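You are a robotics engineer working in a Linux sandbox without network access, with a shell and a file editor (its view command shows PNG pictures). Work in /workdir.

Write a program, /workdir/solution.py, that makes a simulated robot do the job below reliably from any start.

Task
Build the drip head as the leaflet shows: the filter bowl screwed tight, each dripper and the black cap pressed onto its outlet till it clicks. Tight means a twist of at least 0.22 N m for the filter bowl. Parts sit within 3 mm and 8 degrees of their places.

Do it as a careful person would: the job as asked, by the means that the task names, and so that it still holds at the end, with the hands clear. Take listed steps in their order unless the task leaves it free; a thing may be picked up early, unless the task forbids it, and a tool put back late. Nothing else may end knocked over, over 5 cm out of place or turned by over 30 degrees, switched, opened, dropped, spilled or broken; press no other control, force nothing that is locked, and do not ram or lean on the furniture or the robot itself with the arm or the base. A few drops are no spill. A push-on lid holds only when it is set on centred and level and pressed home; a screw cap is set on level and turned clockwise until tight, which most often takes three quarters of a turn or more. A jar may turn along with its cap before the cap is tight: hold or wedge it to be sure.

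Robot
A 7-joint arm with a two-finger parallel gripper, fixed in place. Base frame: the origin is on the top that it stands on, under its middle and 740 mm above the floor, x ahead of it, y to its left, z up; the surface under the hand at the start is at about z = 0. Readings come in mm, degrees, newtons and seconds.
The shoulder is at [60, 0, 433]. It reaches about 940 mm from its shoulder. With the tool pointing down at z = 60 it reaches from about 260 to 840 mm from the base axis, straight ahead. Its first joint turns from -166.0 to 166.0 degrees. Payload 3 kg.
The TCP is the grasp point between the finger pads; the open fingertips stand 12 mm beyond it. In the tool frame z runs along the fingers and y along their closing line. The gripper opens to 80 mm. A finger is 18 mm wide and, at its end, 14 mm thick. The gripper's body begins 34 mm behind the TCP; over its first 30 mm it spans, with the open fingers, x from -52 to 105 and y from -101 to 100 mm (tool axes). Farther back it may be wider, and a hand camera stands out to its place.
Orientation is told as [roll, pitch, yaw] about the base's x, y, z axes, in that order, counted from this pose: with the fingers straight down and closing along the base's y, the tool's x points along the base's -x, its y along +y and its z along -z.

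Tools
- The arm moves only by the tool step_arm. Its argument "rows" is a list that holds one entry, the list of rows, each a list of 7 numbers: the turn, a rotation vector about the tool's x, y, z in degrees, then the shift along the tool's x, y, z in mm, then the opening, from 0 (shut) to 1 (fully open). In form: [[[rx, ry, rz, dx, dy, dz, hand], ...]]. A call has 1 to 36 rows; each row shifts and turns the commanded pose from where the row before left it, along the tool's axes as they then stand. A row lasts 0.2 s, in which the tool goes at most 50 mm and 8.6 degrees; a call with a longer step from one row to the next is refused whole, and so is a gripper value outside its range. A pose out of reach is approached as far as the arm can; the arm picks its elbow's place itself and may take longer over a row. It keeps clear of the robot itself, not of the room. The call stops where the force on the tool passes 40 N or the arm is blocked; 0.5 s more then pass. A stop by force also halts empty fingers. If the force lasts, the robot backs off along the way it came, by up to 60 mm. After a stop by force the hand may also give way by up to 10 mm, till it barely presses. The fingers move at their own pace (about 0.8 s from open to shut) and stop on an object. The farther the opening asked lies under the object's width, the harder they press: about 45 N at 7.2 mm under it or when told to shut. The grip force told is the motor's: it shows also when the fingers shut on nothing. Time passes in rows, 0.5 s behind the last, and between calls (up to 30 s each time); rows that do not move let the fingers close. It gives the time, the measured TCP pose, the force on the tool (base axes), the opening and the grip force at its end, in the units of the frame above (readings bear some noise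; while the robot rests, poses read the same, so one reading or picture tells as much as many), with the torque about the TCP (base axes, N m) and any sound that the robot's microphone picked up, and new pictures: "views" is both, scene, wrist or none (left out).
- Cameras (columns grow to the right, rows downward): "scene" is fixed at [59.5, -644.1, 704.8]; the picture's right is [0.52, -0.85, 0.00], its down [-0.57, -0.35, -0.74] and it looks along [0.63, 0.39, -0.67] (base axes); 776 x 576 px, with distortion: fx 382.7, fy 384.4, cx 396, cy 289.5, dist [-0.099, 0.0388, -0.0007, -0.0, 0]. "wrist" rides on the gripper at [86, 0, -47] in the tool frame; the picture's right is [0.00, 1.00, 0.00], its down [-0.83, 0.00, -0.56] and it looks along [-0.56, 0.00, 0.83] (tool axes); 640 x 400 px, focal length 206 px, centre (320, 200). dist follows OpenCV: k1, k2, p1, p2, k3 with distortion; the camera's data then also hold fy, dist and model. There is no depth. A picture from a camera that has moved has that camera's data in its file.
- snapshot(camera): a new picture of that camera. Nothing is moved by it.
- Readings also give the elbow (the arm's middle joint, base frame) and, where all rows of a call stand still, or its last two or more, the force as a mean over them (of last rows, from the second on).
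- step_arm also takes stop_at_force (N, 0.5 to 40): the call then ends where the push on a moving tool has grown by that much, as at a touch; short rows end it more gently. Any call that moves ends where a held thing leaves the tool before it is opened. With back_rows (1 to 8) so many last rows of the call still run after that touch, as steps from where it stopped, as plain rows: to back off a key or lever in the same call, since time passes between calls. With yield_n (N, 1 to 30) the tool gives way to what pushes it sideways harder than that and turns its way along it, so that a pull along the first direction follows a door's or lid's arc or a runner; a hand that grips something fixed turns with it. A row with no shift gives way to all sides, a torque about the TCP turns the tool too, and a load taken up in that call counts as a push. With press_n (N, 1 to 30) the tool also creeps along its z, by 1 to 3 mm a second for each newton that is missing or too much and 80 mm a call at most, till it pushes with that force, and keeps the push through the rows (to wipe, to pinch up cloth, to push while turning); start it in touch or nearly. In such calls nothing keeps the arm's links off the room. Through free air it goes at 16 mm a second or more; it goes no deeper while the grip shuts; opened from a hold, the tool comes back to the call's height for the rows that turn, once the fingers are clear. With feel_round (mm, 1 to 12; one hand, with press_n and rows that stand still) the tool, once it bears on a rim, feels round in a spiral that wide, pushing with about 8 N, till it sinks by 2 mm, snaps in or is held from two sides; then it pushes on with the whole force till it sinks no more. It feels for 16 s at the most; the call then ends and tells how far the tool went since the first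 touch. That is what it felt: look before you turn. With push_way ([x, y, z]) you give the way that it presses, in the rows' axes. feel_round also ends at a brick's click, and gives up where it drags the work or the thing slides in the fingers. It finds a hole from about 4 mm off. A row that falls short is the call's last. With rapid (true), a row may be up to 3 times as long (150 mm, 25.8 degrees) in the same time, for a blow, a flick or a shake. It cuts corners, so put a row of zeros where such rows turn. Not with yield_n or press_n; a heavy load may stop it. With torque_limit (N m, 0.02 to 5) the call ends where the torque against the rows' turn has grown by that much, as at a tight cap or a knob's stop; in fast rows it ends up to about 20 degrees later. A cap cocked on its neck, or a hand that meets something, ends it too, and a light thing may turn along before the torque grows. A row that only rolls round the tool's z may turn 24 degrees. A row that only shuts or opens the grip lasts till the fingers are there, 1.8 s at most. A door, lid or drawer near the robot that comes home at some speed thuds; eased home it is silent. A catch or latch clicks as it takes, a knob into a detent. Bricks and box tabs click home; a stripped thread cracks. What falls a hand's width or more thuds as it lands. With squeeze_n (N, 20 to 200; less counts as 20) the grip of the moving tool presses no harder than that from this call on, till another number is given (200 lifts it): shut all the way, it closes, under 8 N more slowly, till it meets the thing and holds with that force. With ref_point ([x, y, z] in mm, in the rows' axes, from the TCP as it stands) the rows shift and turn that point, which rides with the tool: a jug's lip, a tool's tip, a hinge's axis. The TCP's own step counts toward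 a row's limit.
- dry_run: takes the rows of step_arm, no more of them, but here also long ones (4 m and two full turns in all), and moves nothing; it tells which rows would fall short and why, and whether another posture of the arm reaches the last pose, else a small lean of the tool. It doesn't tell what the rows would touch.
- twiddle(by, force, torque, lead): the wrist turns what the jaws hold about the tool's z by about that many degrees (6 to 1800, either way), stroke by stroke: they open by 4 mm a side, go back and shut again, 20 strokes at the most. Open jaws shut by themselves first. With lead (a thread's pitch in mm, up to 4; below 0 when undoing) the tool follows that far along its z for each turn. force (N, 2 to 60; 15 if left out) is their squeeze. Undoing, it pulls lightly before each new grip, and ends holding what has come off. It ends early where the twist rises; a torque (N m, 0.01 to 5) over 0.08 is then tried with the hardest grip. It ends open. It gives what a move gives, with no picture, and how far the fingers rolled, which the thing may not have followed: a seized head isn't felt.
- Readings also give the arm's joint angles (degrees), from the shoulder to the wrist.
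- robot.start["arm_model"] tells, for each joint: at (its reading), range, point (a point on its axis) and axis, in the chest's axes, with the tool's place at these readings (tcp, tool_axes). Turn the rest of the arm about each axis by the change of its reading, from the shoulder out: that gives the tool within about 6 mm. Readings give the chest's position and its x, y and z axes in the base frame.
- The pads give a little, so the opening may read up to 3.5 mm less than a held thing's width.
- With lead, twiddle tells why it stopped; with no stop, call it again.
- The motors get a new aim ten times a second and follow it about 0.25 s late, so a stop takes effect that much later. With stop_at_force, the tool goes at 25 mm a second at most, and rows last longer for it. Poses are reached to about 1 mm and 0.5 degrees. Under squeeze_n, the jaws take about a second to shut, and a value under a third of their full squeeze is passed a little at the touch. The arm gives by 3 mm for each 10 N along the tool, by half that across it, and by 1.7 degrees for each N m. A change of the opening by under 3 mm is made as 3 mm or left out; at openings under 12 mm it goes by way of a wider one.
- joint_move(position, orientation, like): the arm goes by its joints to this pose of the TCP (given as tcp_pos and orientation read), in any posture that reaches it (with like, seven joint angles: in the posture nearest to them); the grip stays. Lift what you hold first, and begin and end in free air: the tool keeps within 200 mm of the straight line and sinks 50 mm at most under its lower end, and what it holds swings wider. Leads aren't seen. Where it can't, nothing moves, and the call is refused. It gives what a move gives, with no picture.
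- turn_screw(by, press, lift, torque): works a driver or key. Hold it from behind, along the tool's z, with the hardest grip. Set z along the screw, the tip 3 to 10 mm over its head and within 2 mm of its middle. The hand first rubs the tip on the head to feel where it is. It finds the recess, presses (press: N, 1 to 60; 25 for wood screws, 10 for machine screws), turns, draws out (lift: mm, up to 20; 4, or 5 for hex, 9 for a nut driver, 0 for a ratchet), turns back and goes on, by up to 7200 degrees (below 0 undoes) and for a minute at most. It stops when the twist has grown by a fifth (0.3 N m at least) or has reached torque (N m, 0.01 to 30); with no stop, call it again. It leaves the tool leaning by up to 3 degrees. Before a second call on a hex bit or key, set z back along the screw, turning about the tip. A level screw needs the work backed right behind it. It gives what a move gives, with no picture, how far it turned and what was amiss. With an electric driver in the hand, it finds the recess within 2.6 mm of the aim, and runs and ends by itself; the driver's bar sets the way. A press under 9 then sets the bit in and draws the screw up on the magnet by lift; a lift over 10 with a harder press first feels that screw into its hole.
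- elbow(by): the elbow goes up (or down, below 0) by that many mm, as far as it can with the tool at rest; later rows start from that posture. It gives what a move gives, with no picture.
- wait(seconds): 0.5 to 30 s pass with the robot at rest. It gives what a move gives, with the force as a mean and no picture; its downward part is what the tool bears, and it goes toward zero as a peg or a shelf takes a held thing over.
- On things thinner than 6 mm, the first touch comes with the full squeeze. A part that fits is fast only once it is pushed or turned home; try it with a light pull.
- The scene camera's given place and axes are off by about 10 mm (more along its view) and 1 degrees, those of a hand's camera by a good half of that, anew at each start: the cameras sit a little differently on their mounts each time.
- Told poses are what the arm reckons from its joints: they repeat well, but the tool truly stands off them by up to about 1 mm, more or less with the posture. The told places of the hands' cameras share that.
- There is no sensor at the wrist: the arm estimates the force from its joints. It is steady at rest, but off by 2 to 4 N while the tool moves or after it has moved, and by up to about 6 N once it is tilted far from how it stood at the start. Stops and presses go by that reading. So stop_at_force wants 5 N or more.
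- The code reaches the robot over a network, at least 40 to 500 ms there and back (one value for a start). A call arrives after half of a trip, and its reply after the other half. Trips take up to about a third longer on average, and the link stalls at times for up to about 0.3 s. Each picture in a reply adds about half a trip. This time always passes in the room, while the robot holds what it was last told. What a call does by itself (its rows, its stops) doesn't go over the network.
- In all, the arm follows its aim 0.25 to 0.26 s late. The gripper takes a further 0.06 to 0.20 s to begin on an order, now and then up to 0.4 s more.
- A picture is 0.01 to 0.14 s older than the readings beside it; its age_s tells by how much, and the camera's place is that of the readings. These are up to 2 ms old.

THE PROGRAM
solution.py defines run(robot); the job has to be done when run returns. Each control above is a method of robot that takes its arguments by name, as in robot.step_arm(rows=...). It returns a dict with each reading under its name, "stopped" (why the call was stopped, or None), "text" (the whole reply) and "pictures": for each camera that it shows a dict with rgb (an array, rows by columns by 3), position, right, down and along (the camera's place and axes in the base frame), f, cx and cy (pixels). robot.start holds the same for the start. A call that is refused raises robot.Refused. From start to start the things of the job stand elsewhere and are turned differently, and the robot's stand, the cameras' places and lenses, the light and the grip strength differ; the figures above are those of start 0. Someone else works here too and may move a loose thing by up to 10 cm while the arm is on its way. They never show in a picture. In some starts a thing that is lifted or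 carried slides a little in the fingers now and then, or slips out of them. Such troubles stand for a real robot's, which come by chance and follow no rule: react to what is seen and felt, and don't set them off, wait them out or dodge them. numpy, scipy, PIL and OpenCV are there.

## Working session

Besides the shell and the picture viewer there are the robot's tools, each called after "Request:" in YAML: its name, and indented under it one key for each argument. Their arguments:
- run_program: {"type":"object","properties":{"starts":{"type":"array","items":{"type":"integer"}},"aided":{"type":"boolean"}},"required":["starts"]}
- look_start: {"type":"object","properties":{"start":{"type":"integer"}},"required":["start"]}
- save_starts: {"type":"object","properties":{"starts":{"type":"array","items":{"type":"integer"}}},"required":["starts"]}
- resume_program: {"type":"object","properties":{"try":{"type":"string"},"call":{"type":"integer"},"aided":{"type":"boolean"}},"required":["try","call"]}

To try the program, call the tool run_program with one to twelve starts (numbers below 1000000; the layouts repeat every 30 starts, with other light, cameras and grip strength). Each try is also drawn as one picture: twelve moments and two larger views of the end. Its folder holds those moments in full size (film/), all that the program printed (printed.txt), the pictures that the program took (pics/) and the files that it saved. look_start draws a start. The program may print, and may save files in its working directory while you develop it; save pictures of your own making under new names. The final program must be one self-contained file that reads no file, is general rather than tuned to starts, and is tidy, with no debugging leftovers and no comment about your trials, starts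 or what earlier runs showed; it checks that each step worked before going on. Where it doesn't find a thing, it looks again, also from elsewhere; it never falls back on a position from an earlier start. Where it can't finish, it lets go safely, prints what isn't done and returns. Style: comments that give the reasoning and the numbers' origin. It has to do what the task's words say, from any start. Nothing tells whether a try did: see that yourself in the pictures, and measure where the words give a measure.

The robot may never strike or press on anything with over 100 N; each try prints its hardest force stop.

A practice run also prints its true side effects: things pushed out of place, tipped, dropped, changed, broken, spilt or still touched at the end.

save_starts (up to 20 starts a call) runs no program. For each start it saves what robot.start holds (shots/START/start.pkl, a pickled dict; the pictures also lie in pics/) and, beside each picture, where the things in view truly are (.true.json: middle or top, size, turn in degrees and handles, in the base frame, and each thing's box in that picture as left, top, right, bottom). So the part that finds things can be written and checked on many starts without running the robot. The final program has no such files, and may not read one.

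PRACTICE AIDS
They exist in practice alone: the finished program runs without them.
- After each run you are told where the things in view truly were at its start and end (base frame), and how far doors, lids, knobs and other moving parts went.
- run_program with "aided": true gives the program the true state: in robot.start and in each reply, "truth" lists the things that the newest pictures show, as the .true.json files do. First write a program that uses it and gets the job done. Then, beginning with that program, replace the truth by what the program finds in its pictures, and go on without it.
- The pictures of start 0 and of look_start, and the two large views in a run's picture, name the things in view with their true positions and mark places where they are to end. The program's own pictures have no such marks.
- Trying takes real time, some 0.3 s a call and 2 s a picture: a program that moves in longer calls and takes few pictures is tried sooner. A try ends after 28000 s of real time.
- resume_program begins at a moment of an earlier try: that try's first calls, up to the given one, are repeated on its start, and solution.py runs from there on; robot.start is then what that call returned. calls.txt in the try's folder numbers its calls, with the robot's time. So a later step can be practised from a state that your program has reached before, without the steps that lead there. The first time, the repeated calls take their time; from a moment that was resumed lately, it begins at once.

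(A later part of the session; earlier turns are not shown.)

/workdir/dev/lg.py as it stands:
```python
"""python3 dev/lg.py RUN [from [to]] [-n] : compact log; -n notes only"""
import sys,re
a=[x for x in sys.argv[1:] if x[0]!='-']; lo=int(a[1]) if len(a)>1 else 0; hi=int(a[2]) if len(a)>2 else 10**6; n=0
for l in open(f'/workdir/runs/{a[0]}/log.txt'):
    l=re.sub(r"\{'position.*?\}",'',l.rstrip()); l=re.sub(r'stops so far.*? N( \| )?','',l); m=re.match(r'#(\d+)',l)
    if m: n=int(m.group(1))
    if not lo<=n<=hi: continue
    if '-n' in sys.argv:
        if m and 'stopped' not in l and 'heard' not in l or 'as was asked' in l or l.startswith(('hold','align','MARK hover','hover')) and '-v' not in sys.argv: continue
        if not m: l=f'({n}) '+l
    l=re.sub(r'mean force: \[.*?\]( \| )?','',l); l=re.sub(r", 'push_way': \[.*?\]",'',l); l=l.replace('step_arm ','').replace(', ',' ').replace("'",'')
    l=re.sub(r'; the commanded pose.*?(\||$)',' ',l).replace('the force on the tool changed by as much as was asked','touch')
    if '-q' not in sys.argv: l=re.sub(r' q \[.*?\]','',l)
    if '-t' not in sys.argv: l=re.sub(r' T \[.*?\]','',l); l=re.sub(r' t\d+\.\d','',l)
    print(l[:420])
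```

```bash
cd /workdir && cat src/g_job.py
```

```text
# ----------------------------------------------------------------------------------------------- the job

class Job:
    SAFE_HEIGHT = 450.0     # over the leaflets and the sign board

    def __init__(self, robot):
        self.robot, self.arm, self.lens = robot, Arm(robot), Lens()
        self.bench = self.order = self.held = None
        self.frame = None       # the manifold's, as last seen from right over it

    def view(self):
        return View(self.robot.snapshot(camera="wrist")["pictures"]["wrist"], self.arm.gap, self.lens)

    def travel(self, goal, rise=0.0):
        held = None if self.held is None else part_spheres(self.held)
        self.arm.follow(find_route(self.bench, self.arm.joints, goal, rise, max(self.arm.gap, self.arm.opening), held))

    # --- getting to know the bench

    def view_from_above(self, place, yaw):
        poses = poses_at([*place[:2], self.SAFE_HEIGHT], yaw + np.array([0, -20, 20, -40]), (15,))
        joints = next(postures(poses, (0,)))
        for goal in joints[slack(joints) > 5][:1]:
            self.arm.follow(joint_line(self.arm.joints, goal, 200.0))
        return self.view()

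    def find_bench(self):
        """Sweeps along the bench, looking down and back, till the manifold and its leaflet are found."""
        self.arm.move(raised(self.arm.pose, max(self.SAFE_HEIGHT - self.arm.pose[2], 0)))
        for radius, angle in itertools.product((660, 560, 740), (30, 0, 60, -30, 90)):
            views = [self.view_from_above(heading(float(angle)) * radius, angle + 180.0)]
            manifold, agreed = find_manifold(views[0])
            if agreed < 120:
                continue
            for x, turn in ((110, 90), (300, 60), (0, 60)):
                views.append(self.view_from_above(manifold.to_base([x, -50, 0]), manifold.yaw + turn))
                again, agreed = find_manifold(views[-1])
                if x == 110 and agreed > 200:
                    views, manifold = views[1:], again
                manifold, agreed = fit_manifold(views, manifold, (6, 4, 3, 2), True)
            for view in views:
                view.develop()
            leaflets = find_leaflets(views, manifold)
            if agreed > 170 * len(views) and leaflets:
                self.lens.gains = paper_gains(views[0], leaflets[0])
                self.bench = Bench(manifold, leaflets)
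                return views
        raise Trouble("the manifold and its leaflet were not found")

    def survey(self):
        """Views from all round tell the camera's mount apart from the manifold's place."""
        views, bench = self.find_bench(), self.bench
        stations = ((115, -45, 225, 90, -30), (270, -70, 170, 90, 10), (20, -70, 170, 90, 10), (110, -30, 140, 0, 10),
                    (40, -30, 130, -90, 25), (220, -30, 130, -90, 25), (120, -40, 150, -160, 10))
        for x, y, z, turn, tilt in stations:
            pose = np.array([*bench.manifold.to_base([x, y, z]), bench.manifold.yaw + turn, tilt])
            options = np.array([pose + [*(bench.manifold.axes[:, 1] * -back + UP * up), swing, 0]
                                for back, up, swing in itertools.product((0, 40), (0, 40, 100), (0, 25, -25, 50))])
            costs = effort(pose, options) / 10 + penalty(bench.room(options, 80.0) - 10)
            if np.isfinite(costs.min()):
                with suppress(Trouble):
                    self.travel(options[costs.argmin()])
                views.append(self.view())
                bench.manifold, _ = fit_manifold(views, bench.manifold, (4, 2), True)
        bench.manifold, _ = fit_manifold(views, bench.manifold, (2, 1.5), True)
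        for view in views:
            view.develop()
        bench.leaflets = [fit_leaflet(views, leaflet, (4, 2))[0] for leaflet in bench.leaflets]
        bench.find_outline(views)
        for view in views:
            bench.observe(view)
        bench.carve(views)
        self.frame, self.order = bench.manifold, self.read_order(views)
        for point in self.sweep()[2::-1]:
            self.look_at(point, 240.0, [])

    def read_order(self, views):
        """The drawings are small, so only a close view from the front is trusted with their colours."""
        leaflet = self.bench.leaflets[0]
        panels = sheet_points(leaflet, -100.0, 78.0)
        for across, back in ((-100, 230), (-60, 200), (-130, 260), (-100, 300)):
            for view in sorted(views, key=lambda view: -pixels_per_mm(view, panels)):
                order = read_leaflet(view, leaflet) if pixels_per_mm(view, panels) > 0.6 else None
                if order and all(order.count(kind) == KIT[kind] for kind in order):
                    return order
            place = leaflet.to_base([across, -back + 86, 180])
            poses = poses_at(place, leaflet.yaw + np.array([90, 75, 105]), (-30, -15))
            self.travel(poses[penalty(self.bench.room(poses, self.arm.gap)).argmin()])
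            views = [self.view()]
        raise Trouble("the leaflet could not be read")

    # --- finding the parts

    def look_at(self, point, distance, tried):
        """A view of `point` from above, from a place that is not among those tried."""
        self.travel(find_lookout(self.bench, self.arm.pose, point, self.arm.gap, distance, tried))
        view = self.view()
        self.bench.observe(view)
        self.bench.carve([view])
        tried.append(view.place)
        return view

    def sweep(self):
        return list(self.bench.manifold.to_base([(-130, -120, 0), (100, -160, 0), (350, -170, 0),
                                                 (330, 30, 0), (110, 50, 0), (-110, 20, 0)]))

    def take_stock(self):
        """Searches the bench till all loose parts are known: the hand keeps clear only of what it knows.
        Tells whether it had to."""
        tried = []
        for point in sorted(self.sweep(), key=lambda point: np.linalg.norm(point - self.arm.pose[:3])):
            if sum(trust(part) > 0.35 for part in self.bench.loose) + len(self.bench.fitted) < sum(KIT.values()):
                self.look_at(point, 240.0, tried)
        return bool(tried)

    def chosen(self, kind):
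        """Of two parts of a kind, the one that was last dealt with."""
        return min((part for part in self.bench.loose if part.kind == kind), default=None,
                   key=lambda part: self.bench.strayed(kind, part.middle))

    def examine(self, kind, place):
        """Looks from three sides at a patch of a part's colour; gives the part if it lies askew there."""
        tried, views = [], []
        for _ in range(3):
            views.append(self.look_at(place, 170.0, tried))
            place = self.bench.stray_patch(views[-1], kind)
            if place is None:
                return None
        # The manifold may be before or behind the part, so its pixels count half.
        knowns = [np.float32(~self.bench.explained(view) * np.maximum(1 - self.bench.backdrop(view) / 2, view.likeness(kind)))
                  for view in views]
        part = fit_askew(kind, place, views, knowns, self.bench.fixtures())
        self.note("ASKEW", fmt(part), part.axis.round(2))
        if part.match < 0.55:
            return None
        self.bench.loose = [other for other in self.bench.loose if other.kind != kind or other.match > 0.72] + [part]
        return part

    def locate(self, kind):
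        """A loose part of that kind, as seen just now from close above. While none is known, the bench is
        searched: first where one was last seen or lost, then from end to end."""
        sweep, tried, part = itertools.cycle([self.bench.expected(kind), *self.sweep()]), [], self.chosen(kind)
        if part and kind in self.bench.last_seen and self.bench.strayed(kind, part.middle) > 20:
            part = None
        for _ in range(18):
            view = self.look_at(part.middle, 170.0, tried) if part else self.look_at(next(sweep) * [1, 1, 0], 240.0, tried)
            part, stray = self.chosen(kind), self.bench.stray_patch(view, kind)
            wanted = 0.8 - 0.03 * len(tried)        # a cramped place may allow no good view
            if part and part.match > wanted and trust_in(view, part) > wanted and in_sight(view, part, view.fingers()):
                break
            if stray is not None and (part := self.examine(kind, stray)):
                break
            part = self.chosen(kind)
        else:
            raise Trouble(f"the {kind} part was not found")
        self.bench.identify(part)
        return part

    # --- handling one part

    def pick(self, part, move):
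        self.arm.grip(move.gap)
        self.travel(move.grasp, 45)
        view = self.view()
        others = view.paint([rim for other in self.bench.loose if other is not part for rim in other.rims()], 1)
        own = (view.likeness(part.kind) > 0.5) & (part.kind in COLOURS)
        hidden = view.fingers() | (self.bench.backdrop(view) | others) & ~own
        now, _ = refine(view, part, shifted_on_bench, [2, 2, 5], hidden)
        match, share = agreement(view, now, view.likeness(part.kind), np.float32(~hidden))
        self.note("hover", fmt(part), fmt(now), round(match, 2), round(share, 2))
        if share < 0.3:
            now = part
        elif match < 0.5:
            self.bench.observe(view)
            raise Trouble(f"the {part.kind} part has moved")
        grasp = move.grasp + [*(now.middle - part.middle), 0, 0]
        self.bench.missed.append(grasp)
        self.arm.move(raised(grasp, 32))
        self.arm.feel(grasp, 10.0, 4.0)
        if self.arm.pose[2] > grasp[2] + 3:
            raise Trouble(f"the hand met something over the {part.kind} part")
        gently = part.kind == "screen" or part.kind == "gasket" and part.askew
        self.arm.grip(0.0 if move.gap else width("gasket") + 4, squeeze_n=20.0 if gently else 45.0)
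        if not self.holds(part.kind, anyhow=move.purpose == "shift"):
            self.arm.grip(move.gap)
            raise Trouble(f"the {part.kind} part is not in the grip")
        self.bench.missed.pop()
        self.bench.loose.remove(part)
        self.held = in_tool(squared(now, grasp), self.arm.pose)
        self.arm.lift(20)
        self.check_grip()

    def holds(self, kind, anyhow=False):
        """Whether the jaws have such a part by its width, of which the pads may take 3.5 mm, or `anyhow`."""
        if self.arm.opening > 0:    # from inside
            return self.arm.gap < self.arm.opening - 1.5
        return self.arm.reply["grasp_force"] > 3 and (self.arm.gap > 0.4 if anyhow else -5 < self.arm.gap - width(kind) < 3)

    def check_grip(self):
        if not self.holds(self.held.kind, anyhow=True):
            raise Trouble(f"the {self.held.kind} part slipped out")

    def release(self, lift):
        self.check_grip()
        part, self.held = in_base(self.held, self.arm.pose), None
        self.bench.last_seen[part.kind] = part.middle
        self.arm.grip(loose_opening("gasket") if self.arm.opening > 0 else max(self.arm.gap, width(part.kind)) + 10)
        self.arm.lift(lift)
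        return part

    def put(self, pose, doubt=0.0):
        """Sets the held part on the bench; `doubt` is how far it may have slid along the fingers."""
        self.travel(pose, 30)
        self.check_grip()
        if self.arm.feel(raised(pose, 6), 10.0, 4.0) and self.arm.pose[2] > pose[2] + 12 + doubt:
            self.check_grip()
            raise Trouble(f"something is in the way of the {self.held.kind} part")
        self.arm.feel(raised(pose, -doubt), 7.0, 1.5)
        part = self.release(50)
        standing = abs(part.axis[2]) > 0.7
        part = resting(part.kind, part.middle, UP * np.sign(part.axis[2]) if standing else lying_axis(part.kind, bearing(part.axis)))
        part.clarity = 0.45     # till a view knows better
        self.bench.loose.append(part)

    def recover(self):
        """After trouble: backs off from whatever was touched, and sets down what is still held."""
        for _ in range(3):
            self.arm.lift(60 if self.held and self.held.kind == "bowl" else 40)
            if self.held:
                part = in_base(self.held, self.arm.pose)
                self.bench.last_seen[part.kind] = part.middle
                if self.holds(part.kind, anyhow=True):
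                    spots, costs = free_spots(self.bench, part)
                    costs += 100 * (np.linalg.norm((spots - part.middle)[:, :2], axis=1) < 60)      # not where it went wrong
                    put, _ = plan_put(self.bench, part, self.arm.pose, [(self.arm.pose[4], 0.0)], spots, costs)
                    with suppress(Trouble):
                        if put is not None:
                            self.put(put, 18.0)
                else:
                    self.held = None
            if not self.held:
                self.arm.grip(max(self.arm.opening, 20.0))
                return
        raise Trouble(f"the {self.held.kind} part could not be set down")

    def withdraw(self):
        """Leaves the hand open and clear. A part that is still held is first lowered till it rests on something."""
        if self.held:
            self.arm.feel(self.arm.over(FINGERTIP - self.arm.pose[2]), 7.0, 4.0)
            with suppress(Trouble):
                self.release(0)
        self.arm.lift(max(180 - self.arm.pose[2], 0))

    # --- fitting the parts

    def pose_for(self, foot, yaw):
        """The pose with that yaw in which the held part stands upright with its foot there."""
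        tilt = np.degrees(np.arctan2(self.held.axis[0], -self.held.axis[2]))
        pose = np.array([0, 0, 0, yaw, tilt])
        pose[:3] = foot - in_base(self.held, pose).foot
        return pose

    def look_at_hold(self):
        """Fits the held part in a picture: it may have turned or slid between the pads."""
        self.check_grip()
        view = self.view()

        def moved(part, values):
            turn = Rotation.from_rotvec(view.tool_axes[:, 1] * values[3], degrees=True)
            return Part(part.kind, view.tcp + turn.apply(part.foot - view.tcp) + view.tool_axes @ values[:3],
                        turn.apply(part.axis))

        spread = [0.5, 0.5, 1.0, 0.05] if self.held.kind == "gasket" else [0.5, 0.1, 0.7, 1.5]
        part, share = refine(view, in_base(self.held, self.arm.pose), moved, spread, view.fingers(2), (6, 4, 2, 1.5))
        self.note("hold", self.held.foot.round(1), self.held.axis.round(3), "->", in_tool(part, self.arm.pose).foot.round(1), in_tool(part, self.arm.pose).axis.round(3), round(share, 2))
        self.held = in_tool(part, self.arm.pose)
        return view

    def refit_manifold(self, view, part):
        """Fits the manifold in this view, past `part` and all the others."""
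        rims = [rim for other in (part, *self.bench.loose, *self.bench.fitted) for rim in other.rims()]
        self.frame, _ = fit_manifold([view], self.bench.manifold, (3, 2), False, view.paint(rims, 2))

    def align(self, seat, yaw):
        """Brings the held part's foot to `seat`, a point in the manifold's frame. Part and manifold are fitted
        in the same picture, so the errors of camera and arm cancel."""
        self.travel(self.pose_for(self.bench.manifold.to_base([*seat[:2], DECK]), yaw), seat[2] - DECK + 8)
        for _ in range(5):
            view = self.look_at_hold()
            self.refit_manifold(view, in_base(self.held, self.arm.pose))
            change = pose_change(self.arm.pose, self.pose_for(self.frame.to_base(seat), self.arm.pose[3]))
            self.note("align", (self.frame.origin - self.bench.manifold.origin).round(1), change.round(1))
            self.arm.move(self.arm.aim + change)
            if np.linalg.norm(change) < 2:
                self.robot.mark(self, "hover_%s_%d" % (self.held.kind, seat[0]))
                return
        raise Trouble("the part does not stay put in the grip")

    def foot_height(self):
        return in_base(self.held, self.arm.pose).foot[2]

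    def slip_on(self, top, yaw):
        """Slips the held part's bore over a peg whose `top` is given in the manifold's frame."""
        for _ in range(3):
            self.align(top + UP * 4, yaw)
            self.arm.feel(self.arm.over(DECK - 2 - self.foot_height()), 6.0, 1.2)
            self.note("touch", round(self.foot_height(), 1))
            if self.foot_height() > top[2] - 5:
                self.arm.seek_hole()
            self.check_grip()
            if self.foot_height() < top[2] - 5:
                return
            self.arm.lift(12)
        if self.held.kind == "black":       # its ends look alike, so after a fall it may be upside down
            self.held = self.held.flipped()
        raise Trouble(f"the {self.held.kind} part does not go onto its place")

    def set_on(self, kind, seat, yaw):
        """Sets the held part loosely on its seat. All but the outlets' parts are let go there."""
        if kind == "gasket":    # the fingers cannot follow it down the neck from inside
            self.align([0, 0, NECK_TOP + 3], yaw)
            self.arm.feel(self.arm.over(-6), 5.0, 1.0)
            self.release(8)
        elif kind == "screen":
            self.slip_on(UP * PEG_TOP, yaw)
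            self.release(0)
        elif kind == "bowl":    # it is let go only once the thread has taken it
            first, sweep = stroke_range(self.bench, seat)
            self.align([0, 0, DECK + SHAPES["screen"][0][2] + 6], first)
            self.arm.feel(self.arm.over(NECK_TOP + 6 - self.foot_height()), 10.0, 5.0)
            self.arm.feel(self.arm.over(-12), 6.0, 1.5)
            self.note("bowl foot", round(self.foot_height(), 1))
            self.check_grip()
            if self.foot_height() > NECK_TOP + 4:
                raise Trouble("the bowl does not go onto the neck")
            self.arm.screw(sweep, 10.0, 0.3)
            self.release(0)
        else:
            self.arm.snaps = 0
            self.slip_on(seat + UP * (BARB_TOP - DECK), yaw)

    def sits_on(self, kind, seat, pose):
        """Whether a part that was let go or lost over its seat is on it. The gasket is looked for. For the others
        the jaws feel at `pose`; one that a light pull lifts is taken off, to be set on properly."""
        place = self.frame.to_base(seat)
        if kind == "gasket":
            view = self.look_at(place, 170.0, [])
            near = view.paint([Solid.rod(place, UP, SHOULDER_R + 5, 0, NECK_TOP - DECK).corners()])
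            return view.likeness(kind)[near].sum() / pixels_per_mm(view, place) ** 2 > 400     # half of the ring, in mm2
        for margin in (20, 30, 30):     # a touch may settle one that is cocked
            self.arm.grip(loose_opening(kind, margin))
            self.travel(pose, 45)
            if not self.arm.feel(raised(pose, 2), 10.0, 4.0):
                break
        self.arm.grip(0.0, squeeze_n=20.0)
        there, held = self.holds(kind, anyhow=True), in_tool(Part(kind, place, UP), self.arm.pose)
        if there and not self.arm.feel(self.arm.over(20), 10.0, 2.0):
            self.held = held
            raise Trouble(f"the {kind} part lay loose on its place")
        self.arm.grip(loose_opening(kind, 20))
        self.arm.lift(0 if there else 45)
        return there

    def stands_proud(self, kind, seat):
        """Presses on the top of the part under the hand; tells how much higher that is than when it is home."""
        home = seat[2] + SHAPES[kind][-1][2] + lowest_tcp(self.arm.aim[4]) - lowest_tcp(0.0) + FINGERTIP
        self.arm.move(self.arm.over(home + 20 - self.arm.pose[2]))
        self.arm.grip(width(kind) / 3)
        self.arm.push(home, 10.0)
        proud = self.arm.pose[2] - home
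        self.note("proud", round(proud, 1))
        self.arm.lift(20)
        return proud

    def press_gasket(self, seat):
        """The ring fits snugly: the open fingers press it down the neck, at other places if it hangs."""
        opening, lowest, yaw = 2 * NECK_R + 4, DECK + 4 + FINGERTIP, self.arm.pose[3]
        poses = poses_at(self.frame.to_base([0, 0, lowest]), yaw + all_yaws(), (0,))
        costs = penalty(np.maximum(self.bench.room(poses, opening), [PLENTY, 0, 0, 0]))
        for turn, force in ((0, 25.0), (0, 32.0), (90, 32.0), (45, 32.0), (135, 32.0)):
            askew = abs(wrap(2 * (poses[:, 3] - yaw - turn))) / 2
            pose = poses[np.argmin(costs + askew + effort(self.arm.pose, poses) / 20)]
            pose[:3] = self.frame.to_base([0, 0, lowest])
            self.arm.grip(opening)
            self.travel(pose, 16)
            self.arm.push(lowest, force)
            proud = self.arm.pose[2] - lowest
            self.arm.grip(opening + 5)      # or the pads catch on the neck on their way up
            self.arm.lift(26)
            view = self.view()
            self.refit_manifold(view, Part("gasket", self.frame.to_base(seat), UP))
            hidden = view.fingers(2) | view.paint([Solid.rod(self.frame.origin, UP, NECK_R, DECK + 4, NECK_TOP).corners()])
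            match, _ = agreement(view, Part("gasket", self.frame.to_base(seat), UP), view.likeness("gasket"), np.float32(~hidden))
            self.note("gasket proud", round(proud, 1), round(match, 2))
            if proud < 1.0 and match > 0.5:
                return
        raise Trouble("the gasket does not lie flat round the neck")

    def stroke(self, start, angle, step, torque):
        """Takes the bowl at `start`, turns it and lets go; tells whether the twist ended the stroke. The open hand
        takes a run-up, or the joints' friction would change sides within the stroke and pass for a twist."""
        self.arm.run(self.arm.rows(start + [0, 0, 0, 5 * np.sign(angle), 0], 40.0))
        self.arm.move(start)
        self.arm.grip(0.0, squeeze_n=35.0)
        if not self.holds("bowl"):
            self.arm.grip(loose_opening("bowl"))
            raise Trouble("the bowl is not on the neck")
        stopped = self.arm.screw(angle, step, torque)
        self.note("stroke", round(wrap(start[3] - self.arm.pose[3])), stopped, self.arm.reply["ft_torque"][2])
        self.arm.grip(loose_opening("bowl", 12))
        return stopped

    def tighten_bowl(self, seat):
        """Screwing it down takes three turns. A quick stroke may end on the arm's own friction, so the bowl is
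        tight only when a slow one cannot move it: 0.42 N m is the 0.22 asked and the reading's error.
        A bowl that jams is backed off again."""
        first, sweep = stroke_range(self.bench, seat)
        start, turned = np.array([*self.frame.to_base(seat + UP * (grip_height("bowl") + 4)), first, 0]), sweep
        while turned < 2000:
            snug = self.stroke(start, sweep, 10.0, 0.3)
            turned += wrap(first - self.arm.pose[3])
            if snug or turned > 1200:
                if self.stroke(start, 24.0, 0.8, 0.42) and wrap(first - self.arm.pose[3]) < 6:
                    break
                turned += wrap(first - self.arm.pose[3])
        else:
            raise Trouble("the bowl does not get tight")
        if self.stands_proud("bowl", seat) > 2.5:
            self.arm.grip(loose_opening("bowl", 12))
            for _ in range(int(turned / sweep) + 1):
                self.stroke(start - [0, 0, 0, sweep, 0], -sweep, 10.0, 1.5)
            raise Trouble("the bowl jams before it is down")

    def click_home(self, kind, seat):
        if not self.held:
            self.arm.grip(0.0, squeeze_n=45.0)
            self.held = in_tool(Part(kind, self.frame.to_base(seat), UP), self.arm.pose)
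        for force in (25.0, 31.0, 37.0):    # a click takes up to 25 N, and the reading may be 4 N off
            self.arm.push(self.arm.pose[2] - self.foot_height() + DECK - 3, force)
            self.note("outlet foot", round(self.foot_height(), 1), self.arm.snaps)
            if self.arm.snaps:
                self.release(40)
                return
        raise Trouble(f"the {kind} part did not click")

    def make_fast(self, kind, seat):
        if kind == "gasket":
            self.press_gasket(seat)
        elif kind == "bowl":
            self.tighten_bowl(seat)
        elif kind != "screen":
            self.click_home(kind, seat)
        elif abs(self.stands_proud(kind, seat)) > 2.5:
            raise Trouble("the screen does not stand on its peg")

    def make_room(self, part):
        """For a part that cannot be taken: trims the boxes round clutter, or else moves a loose neighbour away."""
        self.bench.trim = min(self.bench.trim + 6, 18.0)
        for other in sorted(self.bench.loose, key=lambda other: np.linalg.norm(other.middle - part.middle))[1:]:
            if np.linalg.norm(other.middle - part.middle) < 8 * self.bench.trim:
                move = plan_shift(self.bench, self.arm.pose, other)
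                if move.grasp is not None:
                    self.note("PLAN", fmt(other), ps(move.grasp), move.gap, ps(move.put), round(move.cost), "clear")
                    self.pick(other, move)
                    self.put(move.put)
                    return

    def fetch(self, kind, place):
        """Gets a part upright into the grip, by way of the bench where it has to; gives the pose that mounts it."""
        shifts = 0
        for _ in range(10):
            part = self.locate(kind)
            if self.take_stock():
                part = self.locate(kind)
            move = plan_move(self.bench, self.arm.pose, part, place, shifts)
            if move.grasp is None:
                self.note("NO WAY", fmt(part))
                self.make_room(part)
                continue
            self.note("PLAN", fmt(part), ps(move.grasp), move.gap, ps(move.put), round(move.cost), move.purpose)
            self.pick(part, move)
            self.bench.trim = 0.0
            if move.purpose == "mount":
                return move.put
            shifts += move.purpose == "shift"
            self.put(move.put, 18.0 * part.askew)
        raise Trouble(f"no way to take the {kind} part upright")

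    def fit(self, kind, seat):
        """Fits a part at its seat, a point in the manifold's frame; gives up when the same trouble keeps coming."""
        place, pose, troubles = self.bench.manifold.to_base(seat), None, []
        while len(troubles) < 12 and all(troubles.count(trouble) < 5 for trouble in troubles):
            try:
                lost_there = pose is not None and np.linalg.norm((self.bench.last_seen[kind] - place)[:2]) < 25
                if not (lost_there and self.sits_on(kind, seat, pose)):
                    pose = self.fetch(kind, place)
                    self.set_on(kind, seat, pose[3])
                self.make_fast(kind, seat)
                self.bench.fitted.append(Part(kind, place, UP))
                del self.bench.last_seen[kind]
                return
            except Trouble as trouble:
                self.note("TROUBLE", trouble)
                print("T:", str(trouble)[:48]) if "dropped" not in str(trouble) and str(trouble) not in troubles else 0
                troubles.append(str(trouble))
                self.recover()
        raise Trouble(troubles[-1])

    def build(self):
        self.survey()
        self.note(*[fmt(p) for p in self.bench.loose])
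        steps = [("gasket", (0, 0, DECK)), ("screen", (0, 0, DECK)), ("bowl", (0, 0, DECK + 4))]
        for kind, seat in steps + [(kind, (x, 0, DECK)) for kind, x in zip(self.order, OUTLETS)]:
            self.robot.mark(self, "step%d" % len(self.bench.fitted))
            self.fit(kind, np.array(seat, float))

    def missing(self):
        fitted = [part.kind for part in self.bench.fitted] if self.bench else []
        return [kind for kind, count in KIT.items() if fitted.count(kind) < count]

    def note(self, *words):
        self.robot.say(*words)
```

```bash
cd /workdir && python3 dev/lg.py 047_start43 52 70 -v | cut -c1-330
```

```text
#52 1  [415.2 484.8 93.7] [0.2 -1.0 -134.1] F [-0.3 0.1 0.1] gap 0.0 21.8 
#53 2  [415.2 484.8 93.7] [0.2 -1.0 -134.1] F [-0.4 0.1 0.1] gap 17.1 0.1 
TROUBLE a move ended early: dropped
#54 3  [415.8 485.0 133.5] [0.2 -1.0 -134.1] F [-0.1 0.4 -0.5] gap 17.1 0.0
#55 1  [415.7 485.1 133.4] [0.2 -1.0 -134.1] F [-0.1 0.4 -0.5] gap 20.0 0.1 
#56 joint_move   [353.3 449.2 173.0] [-0.1 14.9 -150.0] F [0.4 0.9 -1.4] gap 20.0 0.1
#57 snap 17
PLAN gasket(414.6,480.6,2.0|up m0.86 c0.93) [418.0 482.6 14.9 -150.0 6.0] 0.0 [481.0 568.2 14.8 -120.0 6.0] 204 shift
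#58 1  [354.0 449.2 172.6] [0.0 15.0 -149.9] F [0.7 0.9 -0.9] gap 0.0 21.7 
#59 joint_move   [418.3 482.3 59.9] [0.0 5.8 -150.2] F [-0.5 1.1 -1.2] gap 0.0 22.2
#60 snap 18
hover gasket(414.6,480.6,2.0|up m0.86 c0.93) gasket(413.7,480.5,2.0|up m1.00 c0.00) 0.78 0.73
#61 3  [417.9 482.5 46.3] [0.0 5.9 -150.2] F [-0.2 0.3 -0.1] gap 0.0 21.8 
#62 9 {stop_at_force: 10.0} [417.1 482.3 15.7] [0.0 5.9 -150.2] F [1.5 0.2 -1.2] gap 0.0 21.6
#63 1 {squeeze_n: 45.0} [417.5 481.9 19.2] [-0.5 5.7 -150.3] F [-2.0 -8.8 12.6] gap 10.6 2.7 stopped in row 1: the force on the tool passed its limit at 515 N (the readings are from after the stop) 
#64 2  [417.0 483.8 36.3] [0.1 6.0 -150.3] F [0.5 0.2 -2.2] gap 17.1 0.0 
TROUBLE the gasket part slipped out
#65 3  [416.0 483.5 73.8] [0.1 6.1 -150.3] F [1.5 -0.5 -0.6] gap 17.1 0.0 
#66 1  [416.0 483.6 73.7] [0.1 6.0 -150.3] F [1.4 -0.3 -0.6] gap 20.1 0.0 
#67 joint_move   [349.8 446.1 172.8] [-0.1 15.0 -149.8] F [0.7 1.5 -1.1] gap 20.1 0.3 
#68 snap 19
PLAN gasket(443.3,389.1,2.0|up m0.85 c0.87) [443.3 389.1 14.0 -165.0 0.0] 0.0 [355.7 474.9 66.2 196.7 0.0] 12 mount
#69 1  [350.5 446.4 172.6] [0.0 14.8 -149.8] F [0.0 2.0 -0.5] gap 0.0 21.4 
#70 joint_move   [442.1 389.6 59.7] [0.0 -0.1 -165.0] F [0.0 -1.2 0.3] gap 0.0 22.2 
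```

```bash
cd /workdir && cat src/a_head.py src/f_arm.py
```

```text
"""Builds the drip head shown on its leaflet, with the hand camera as the only eye.

1. Find the manifold from above, and calibrate the hand camera on it from several sides.
2. Read from the leaflet which colour goes on which outlet.
3. Fit gasket, screen, bowl and the six outlet parts in the leaflet's order. A part that lies on its
   side is first stood up on a free spot: taken with the hand tilted one way, set down tilted the other.

Every grasp, set-down and path is chosen among many candidates by checking a model of the whole arm
against a model of the bench. Lengths are in mm, angles in degrees, forces in N. The sizes of the
things were measured by fitting their outlines in calibrated pictures, those of the hand by touch.
"""
import itertools
from contextlib import suppress
from dataclasses import dataclass

import cv2
import numpy as np
from scipy import ndimage, optimize
from scipy.spatial.transform import Rotation

UP = np.array([0.0, 0.0, 1.0])

# The manifold in its own frame: origin on the bench under the neck, x along the outlets, y to the leaflet.
PLATE = ((-65, -35, 0), (295, 35, 6))
BAR = ((0, -15, 0), (286, 15, 36))
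INLET = ((-62, -9, 6), (-30, 9, 31))
BOLTS = [(x, y) for x in (-55, 285) for y in (-25, 25)]
DECK = 36.0                                     # top of the bar and of the shoulder round the neck
SHOULDER_R = 31.0
NECK_R, NECK_BORE, NECK_TOP = 22.0, 16.6, 49.5
PITCH = 3.0                                     # of the neck's thread
PEG_R, PEG_TOP = 8.4, 48.0
OUTLETS = 75.0 + 38.0 * np.arange(6)
BARB_R, BARB_TOP = 3.4, 47.3
SIGN_BOARD = ((135, 308, 0), (900, 350, 405))   # stands on the same bench, behind the leaflets
LABEL_Y, LABEL_Z, LABEL_HALF = -25.7, 6.5, 8.0

# A leaflet is a sheet that leans back on a card stand.
SHEET_HALF, SHEET_LENGTH, SHEET_LEAN, STAND_DEPTH = 210.0, 304.0, 30.0, 193.0

# A part is a stack of cylinders (radius, from, to), counted from the face that meets the manifold.
DRIPPER = ((10.0, 0.0, 20.0), (2.9, 20.0, 29.0))
SHAPES = {
    "gasket": ((28.0, 0.0, 4.0),),
    "screen": ((13.0, 0.0, 62.0),),
    "bowl": ((27.8, 0.0, 24.0), (25.0, 24.0, 66.0), (22.5, 66.0, 70.0)),
    "black": ((10.0, 0.0, 20.0),),
    "blue": DRIPPER, "red": DRIPPER, "yellow": DRIPPER, "green": DRIPPER,
}
KIT = {"bowl": 1, "gasket": 1, "blue": 1, "green": 1, "red": 2, "yellow": 1, "screen": 1, "black": 1}
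GASKET_BORE, SCREEN_BORE = 23.0, 9.0
REST_TOP = 10.0                                 # the gasket waits on two wooden rails this high,
RAILS = [((-35, y - 4, 0), (35, y + 4, REST_TOP - 1)) for y in (-18, 18)] + [((-5, -14, 0), (5, 14, 5))]

# Hue (middle, half width) and least saturation, which is that of a flat face in the lamp's glare.
COLOURS = {
    "red": (0, 14, 0.27), "gasket": (19, 11, 0.46), "yellow": (55, 15, 0.34),
    "green": (125, 35, 0.24), "bowl": (182, 20, 0.28), "blue": (224, 18, 0.40),
}
WOOD, WOOD_HUE = (1.16, 1.02, 0.82), 35.0       # the bench's red, green and blue when the paper is white

# The hand camera's nominal place and axes (right, down, along) in the tool frame.
CAMERA_PLACE = np.array([86.3, 0.0, -46.7])
CAMERA_AXES = np.array([[0, 1, 0], [-0.827, 0, -0.5622], [-0.5622, 0, 0.827]]).T
FINGERTIP = 12.5


class Trouble(Exception):
    """A step did not work out; the caller looks again and tries anew."""


# ---------------------------------------------------------------------------------------------- geometry

def unit(v):
    return v / (np.linalg.norm(v, axis=-1, keepdims=True) + 1e-12)


def wrap(angle):
    return (angle + 180.0) % 360.0 - 180.0


def heading(angle):
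    a = np.radians(angle)
    return np.stack([np.cos(a), np.sin(a), np.zeros_like(a)], axis=-1)


def bearing(v):
    return np.degrees(np.arctan2(v[..., 1], v[..., 0]))


def grid(*ranges):
    return np.array(list(itertools.product(*ranges)), float).reshape(-1, len(ranges))


def tool_axes(pose):
    """Axes of poses [x, y, z, yaw, tilt]. The camera looks towards `yaw`; `tilt` turns the hand about
    the fingers' closing line, and above 0 it raises the camera and leans the wrist towards `yaw`."""
    pose = np.asarray(pose, float)
    ahead, tilt = heading(pose[..., 3]), np.radians(pose[..., 4])[..., None]
    x = -ahead * np.cos(tilt) + UP * np.sin(tilt)
    z = -ahead * np.sin(tilt) - UP * np.cos(tilt)
    return np.stack([x, np.cross(z, x), z], axis=-1)


def pose_of(tcp, axes):
    return np.array([*tcp, wrap(bearing(axes[:, 1]) - 90), np.degrees(np.arcsin(axes[2, 0]))])


def pose_change(start, goal):
    change = goal - start
    change[..., 3] = wrap(change[..., 3])
    return change


def raised(pose, by):
    return pose + np.array([0, 0, by, 0, 0])


class Frame:
    """A level frame on the bench."""

    def __init__(self, x, y, yaw, z=0.0):
        self.origin, self.yaw = np.array([x, y, z], float), float(yaw)
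        self.axes = np.column_stack([heading(self.yaw), heading(self.yaw + 90.0), UP])

    def to_base(self, points):
        return np.asarray(points, float) @ self.axes.T + self.origin

    def to_local(self, points):
        return (points - self.origin) @ self.axes


@dataclass(eq=False)
class Part:
    kind: str
    foot: np.ndarray        # middle of the face that meets the manifold
    axis: np.ndarray        # points up once the part is fitted
    match: float = 1.0      # how well the picture agreed with the shape, 0 to 1
    clarity: float = 0.0    # how well that picture could tell, 0 to 1
    askew: bool = False     # it has fallen onto or against something

    @property
    def shape(self):
        return SHAPES[self.kind]

    @property
    def middle(self):
        return self.foot + self.axis * self.grip_length / 2

    @property
    def grip_length(self):
        """Length of the thick stretch, without a dripper's nozzle."""
        return max(top for radius, _, top in self.shape if radius > 5)

    @property
    def upright(self):
        return self.axis[2] > 0.95

    def flipped(self):
        return Part(self.kind, self.foot + self.axis * self.grip_length, -self.axis, self.match, self.clarity)

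    def rims(self, count=20):
        """Points round both ends of each cylinder."""
        ring = circle(self.axis, count)
        return [np.vstack([self.foot + self.axis * h + ring * radius for h in ends])
                for radius, *ends in self.shape]


def circle(axis, count):
    first = unit(np.cross(axis, [0.6, 0.64, 0.48]))
    a = np.arange(count)[:, None] * 2 * np.pi / count
    return np.cos(a) * first + np.sin(a) * np.cross(axis, first)


def box_corners(low, high):
    return grid(*zip(low, high))


def finger_blocks(gap):
    """Corners of each finger's tip and of its slanting shank, in the tool frame."""
    tip = box_corners((-9, 0, -9), (9, 14, FINGERTIP))
    shank = np.vstack([grid((-9, 9), (4, 16), (-9,)), grid((-10.5, 10.5), (0, 27), (-42,))])
    return [(block + [0, gap / 2, 0]) * [1, side, 1] for side in (-1, 1) for block in (tip, shank)]


def sheet_points(leaflet, across, up):
    """Points of a leaflet's face. Its frame has x along the sheet's foot and y to the back."""
    lean = np.radians(SHEET_LEAN)
    across, up = np.broadcast_arrays(np.asarray(across, float), np.asarray(up, float))
    return leaflet.to_base(np.stack([across, up * np.sin(lean), 2 + up * np.cos(lean)], axis=-1))


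# ------------------------------------------------------------------------------------------------ motion

STILL = [0.0] * 6
GIVE = 0.3      # mm that the arm gives for each newton along the tool


class Arm:
    """Moves the tool through poses [x, y, z, yaw, tilt]. `pose` is the one that is read; `aim` is the one that is
    commanded, from which rows count. Only short moves go by rows: in long ones the elbow would drift."""

    def __init__(self, robot):
        self.robot = robot
        self.opening, self.snaps = 80.0, 0
        self.read(robot.start)
        self.aim_at(self.pose[:3], self.axes)

    def read(self, reply):
        self.reply, self.gap = reply, reply["finger_gap"]
        self.axes = Rotation.from_euler("xyz", reply["orientation"], degrees=True).as_matrix() * [-1, 1, -1]
        self.pose, self.joints = pose_of(reply["tcp_pos"], self.axes), np.array(reply["joint angles"], float)
        self.snaps += "snap" in reply["text"].partition("heard:")[2]
        if reply["stopped"]:
            self.aim_at(self.pose[:3], self.axes)

    def aim_at(self, tcp, axes):
        self.aim, self.aim_axes = pose_of(tcp, axes), axes

    def rows(self, goal, step, axes=None):
        """Rows of at most `step` mm and 7 degrees. A mere shift keeps the hand as it is, even if a stop left it askew."""
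        change = pose_change(self.aim, goal)
        if axes is None:
            axes = tool_axes(goal) if abs(change[3:]).max() > 1e-6 else self.aim_axes
        turn = Rotation.from_matrix(self.aim_axes.T @ axes).as_rotvec(degrees=True)
        count = int(max(np.linalg.norm(change[:3]) / step, np.linalg.norm(turn) / 7)) + 1
        between = self.aim_axes @ Rotation.from_rotvec(np.outer(range(count), turn / count), degrees=True).as_matrix()
        return [[*turn / count, *shift] for shift in change[:3] / count @ between]

    def run(self, rows, **options):
        """Tells whether something stopped the rows."""
        rows = [[float(value) for value in (*row, self.opening / 80)] for row in rows]
        for start in range(0, len(rows), 36):
            for row in rows[start:start + 36]:
                turn = Rotation.from_rotvec(row[:3], degrees=True).as_matrix()
                self.aim_at(self.aim[:3] + self.aim_axes @ row[3:6], self.aim_axes @ turn)
            self.read(self.robot.step_arm(rows=[rows[start:start + 36]], **options))
            if self.reply["stopped"]:
                return True
        return False

    def move(self, goal):
        """A move through free air; anything that cuts it short is trouble. The arm lags by 0.25 s."""
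        self.run(self.rows(goal, 40.0) + [STILL] * 2)
        self.check_arrival(goal[:3])

    def follow(self, route):
        for joints, tcp, axes in zip(route, *link_frames(route)[-1]):
            orientation = Rotation.from_matrix(axes * [-1, 1, -1]).as_euler("xyz", degrees=True)
            try:
                reply = self.robot.joint_move(position=tcp.tolist(), orientation=orientation.tolist(), like=joints.tolist())
                self.aim_at(tcp, axes)
                self.read(reply)
            except self.robot.Refused as refusal:
                self.robot.say("REFUSED", refusal, tcp.round(), orientation.round(), joints.round())
                self.run(self.rows(pose_of(tcp, axes), 20.0, axes) + [STILL] * 2)
            self.check_arrival(tcp)

    def check_arrival(self, tcp):
        if self.reply["stopped"] or np.linalg.norm(self.pose[:3] - tcp) > 10:
            raise Trouble(f"a move ended early: {self.reply['stopped']}")

    def over(self, by):
        """The pose straight above or below the tool."""
        return raised(self.aim, self.pose[2] - self.aim[2] + by)

    def lift(self, by):
        self.run(self.rows(self.over(by), 25.0) + [STILL])

    def feel(self, goal, force, step):
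        """Moves slowly towards `goal`; tells whether something stopped it."""
        return self.run(self.rows(goal, step), stop_at_force=force)

    def push(self, height, force):
        """Pushes down till the TCP bears with `force` at or above `height`. The arm's give is the spring:
        unlike a force control, it does not lunge when the thing yields."""
        goal = raised(self.aim, height - force * GIVE - self.aim[2])
        self.run(self.rows(goal, 0.8) + [STILL] * 2, stop_at_force=force)

    def seek_hole(self):
        self.run([STILL] * 2, press_n=8.0, push_way=(-self.axes[2]).tolist(), feel_round=3.0)
        self.aim_at(self.pose[:3], self.axes)

    def screw(self, angle, step, torque):
        """Rolls clockwise along the bowl's thread, bearing on it with about 2 N; tells whether the twist ended it."""
        count = max(round(abs(angle) / step), 1)
        rows = [[0, 0, 0, 0, 0, 2 * GIVE]] + [[0, 0, angle / count, 0, 0, angle / count / 360 * PITCH]] * count
        return self.run(rows + [STILL], torque_limit=torque)

    def grip(self, opening, **options):
        self.opening = float(np.clip(opening, 0, 80))
        self.run([STILL], **options)
```

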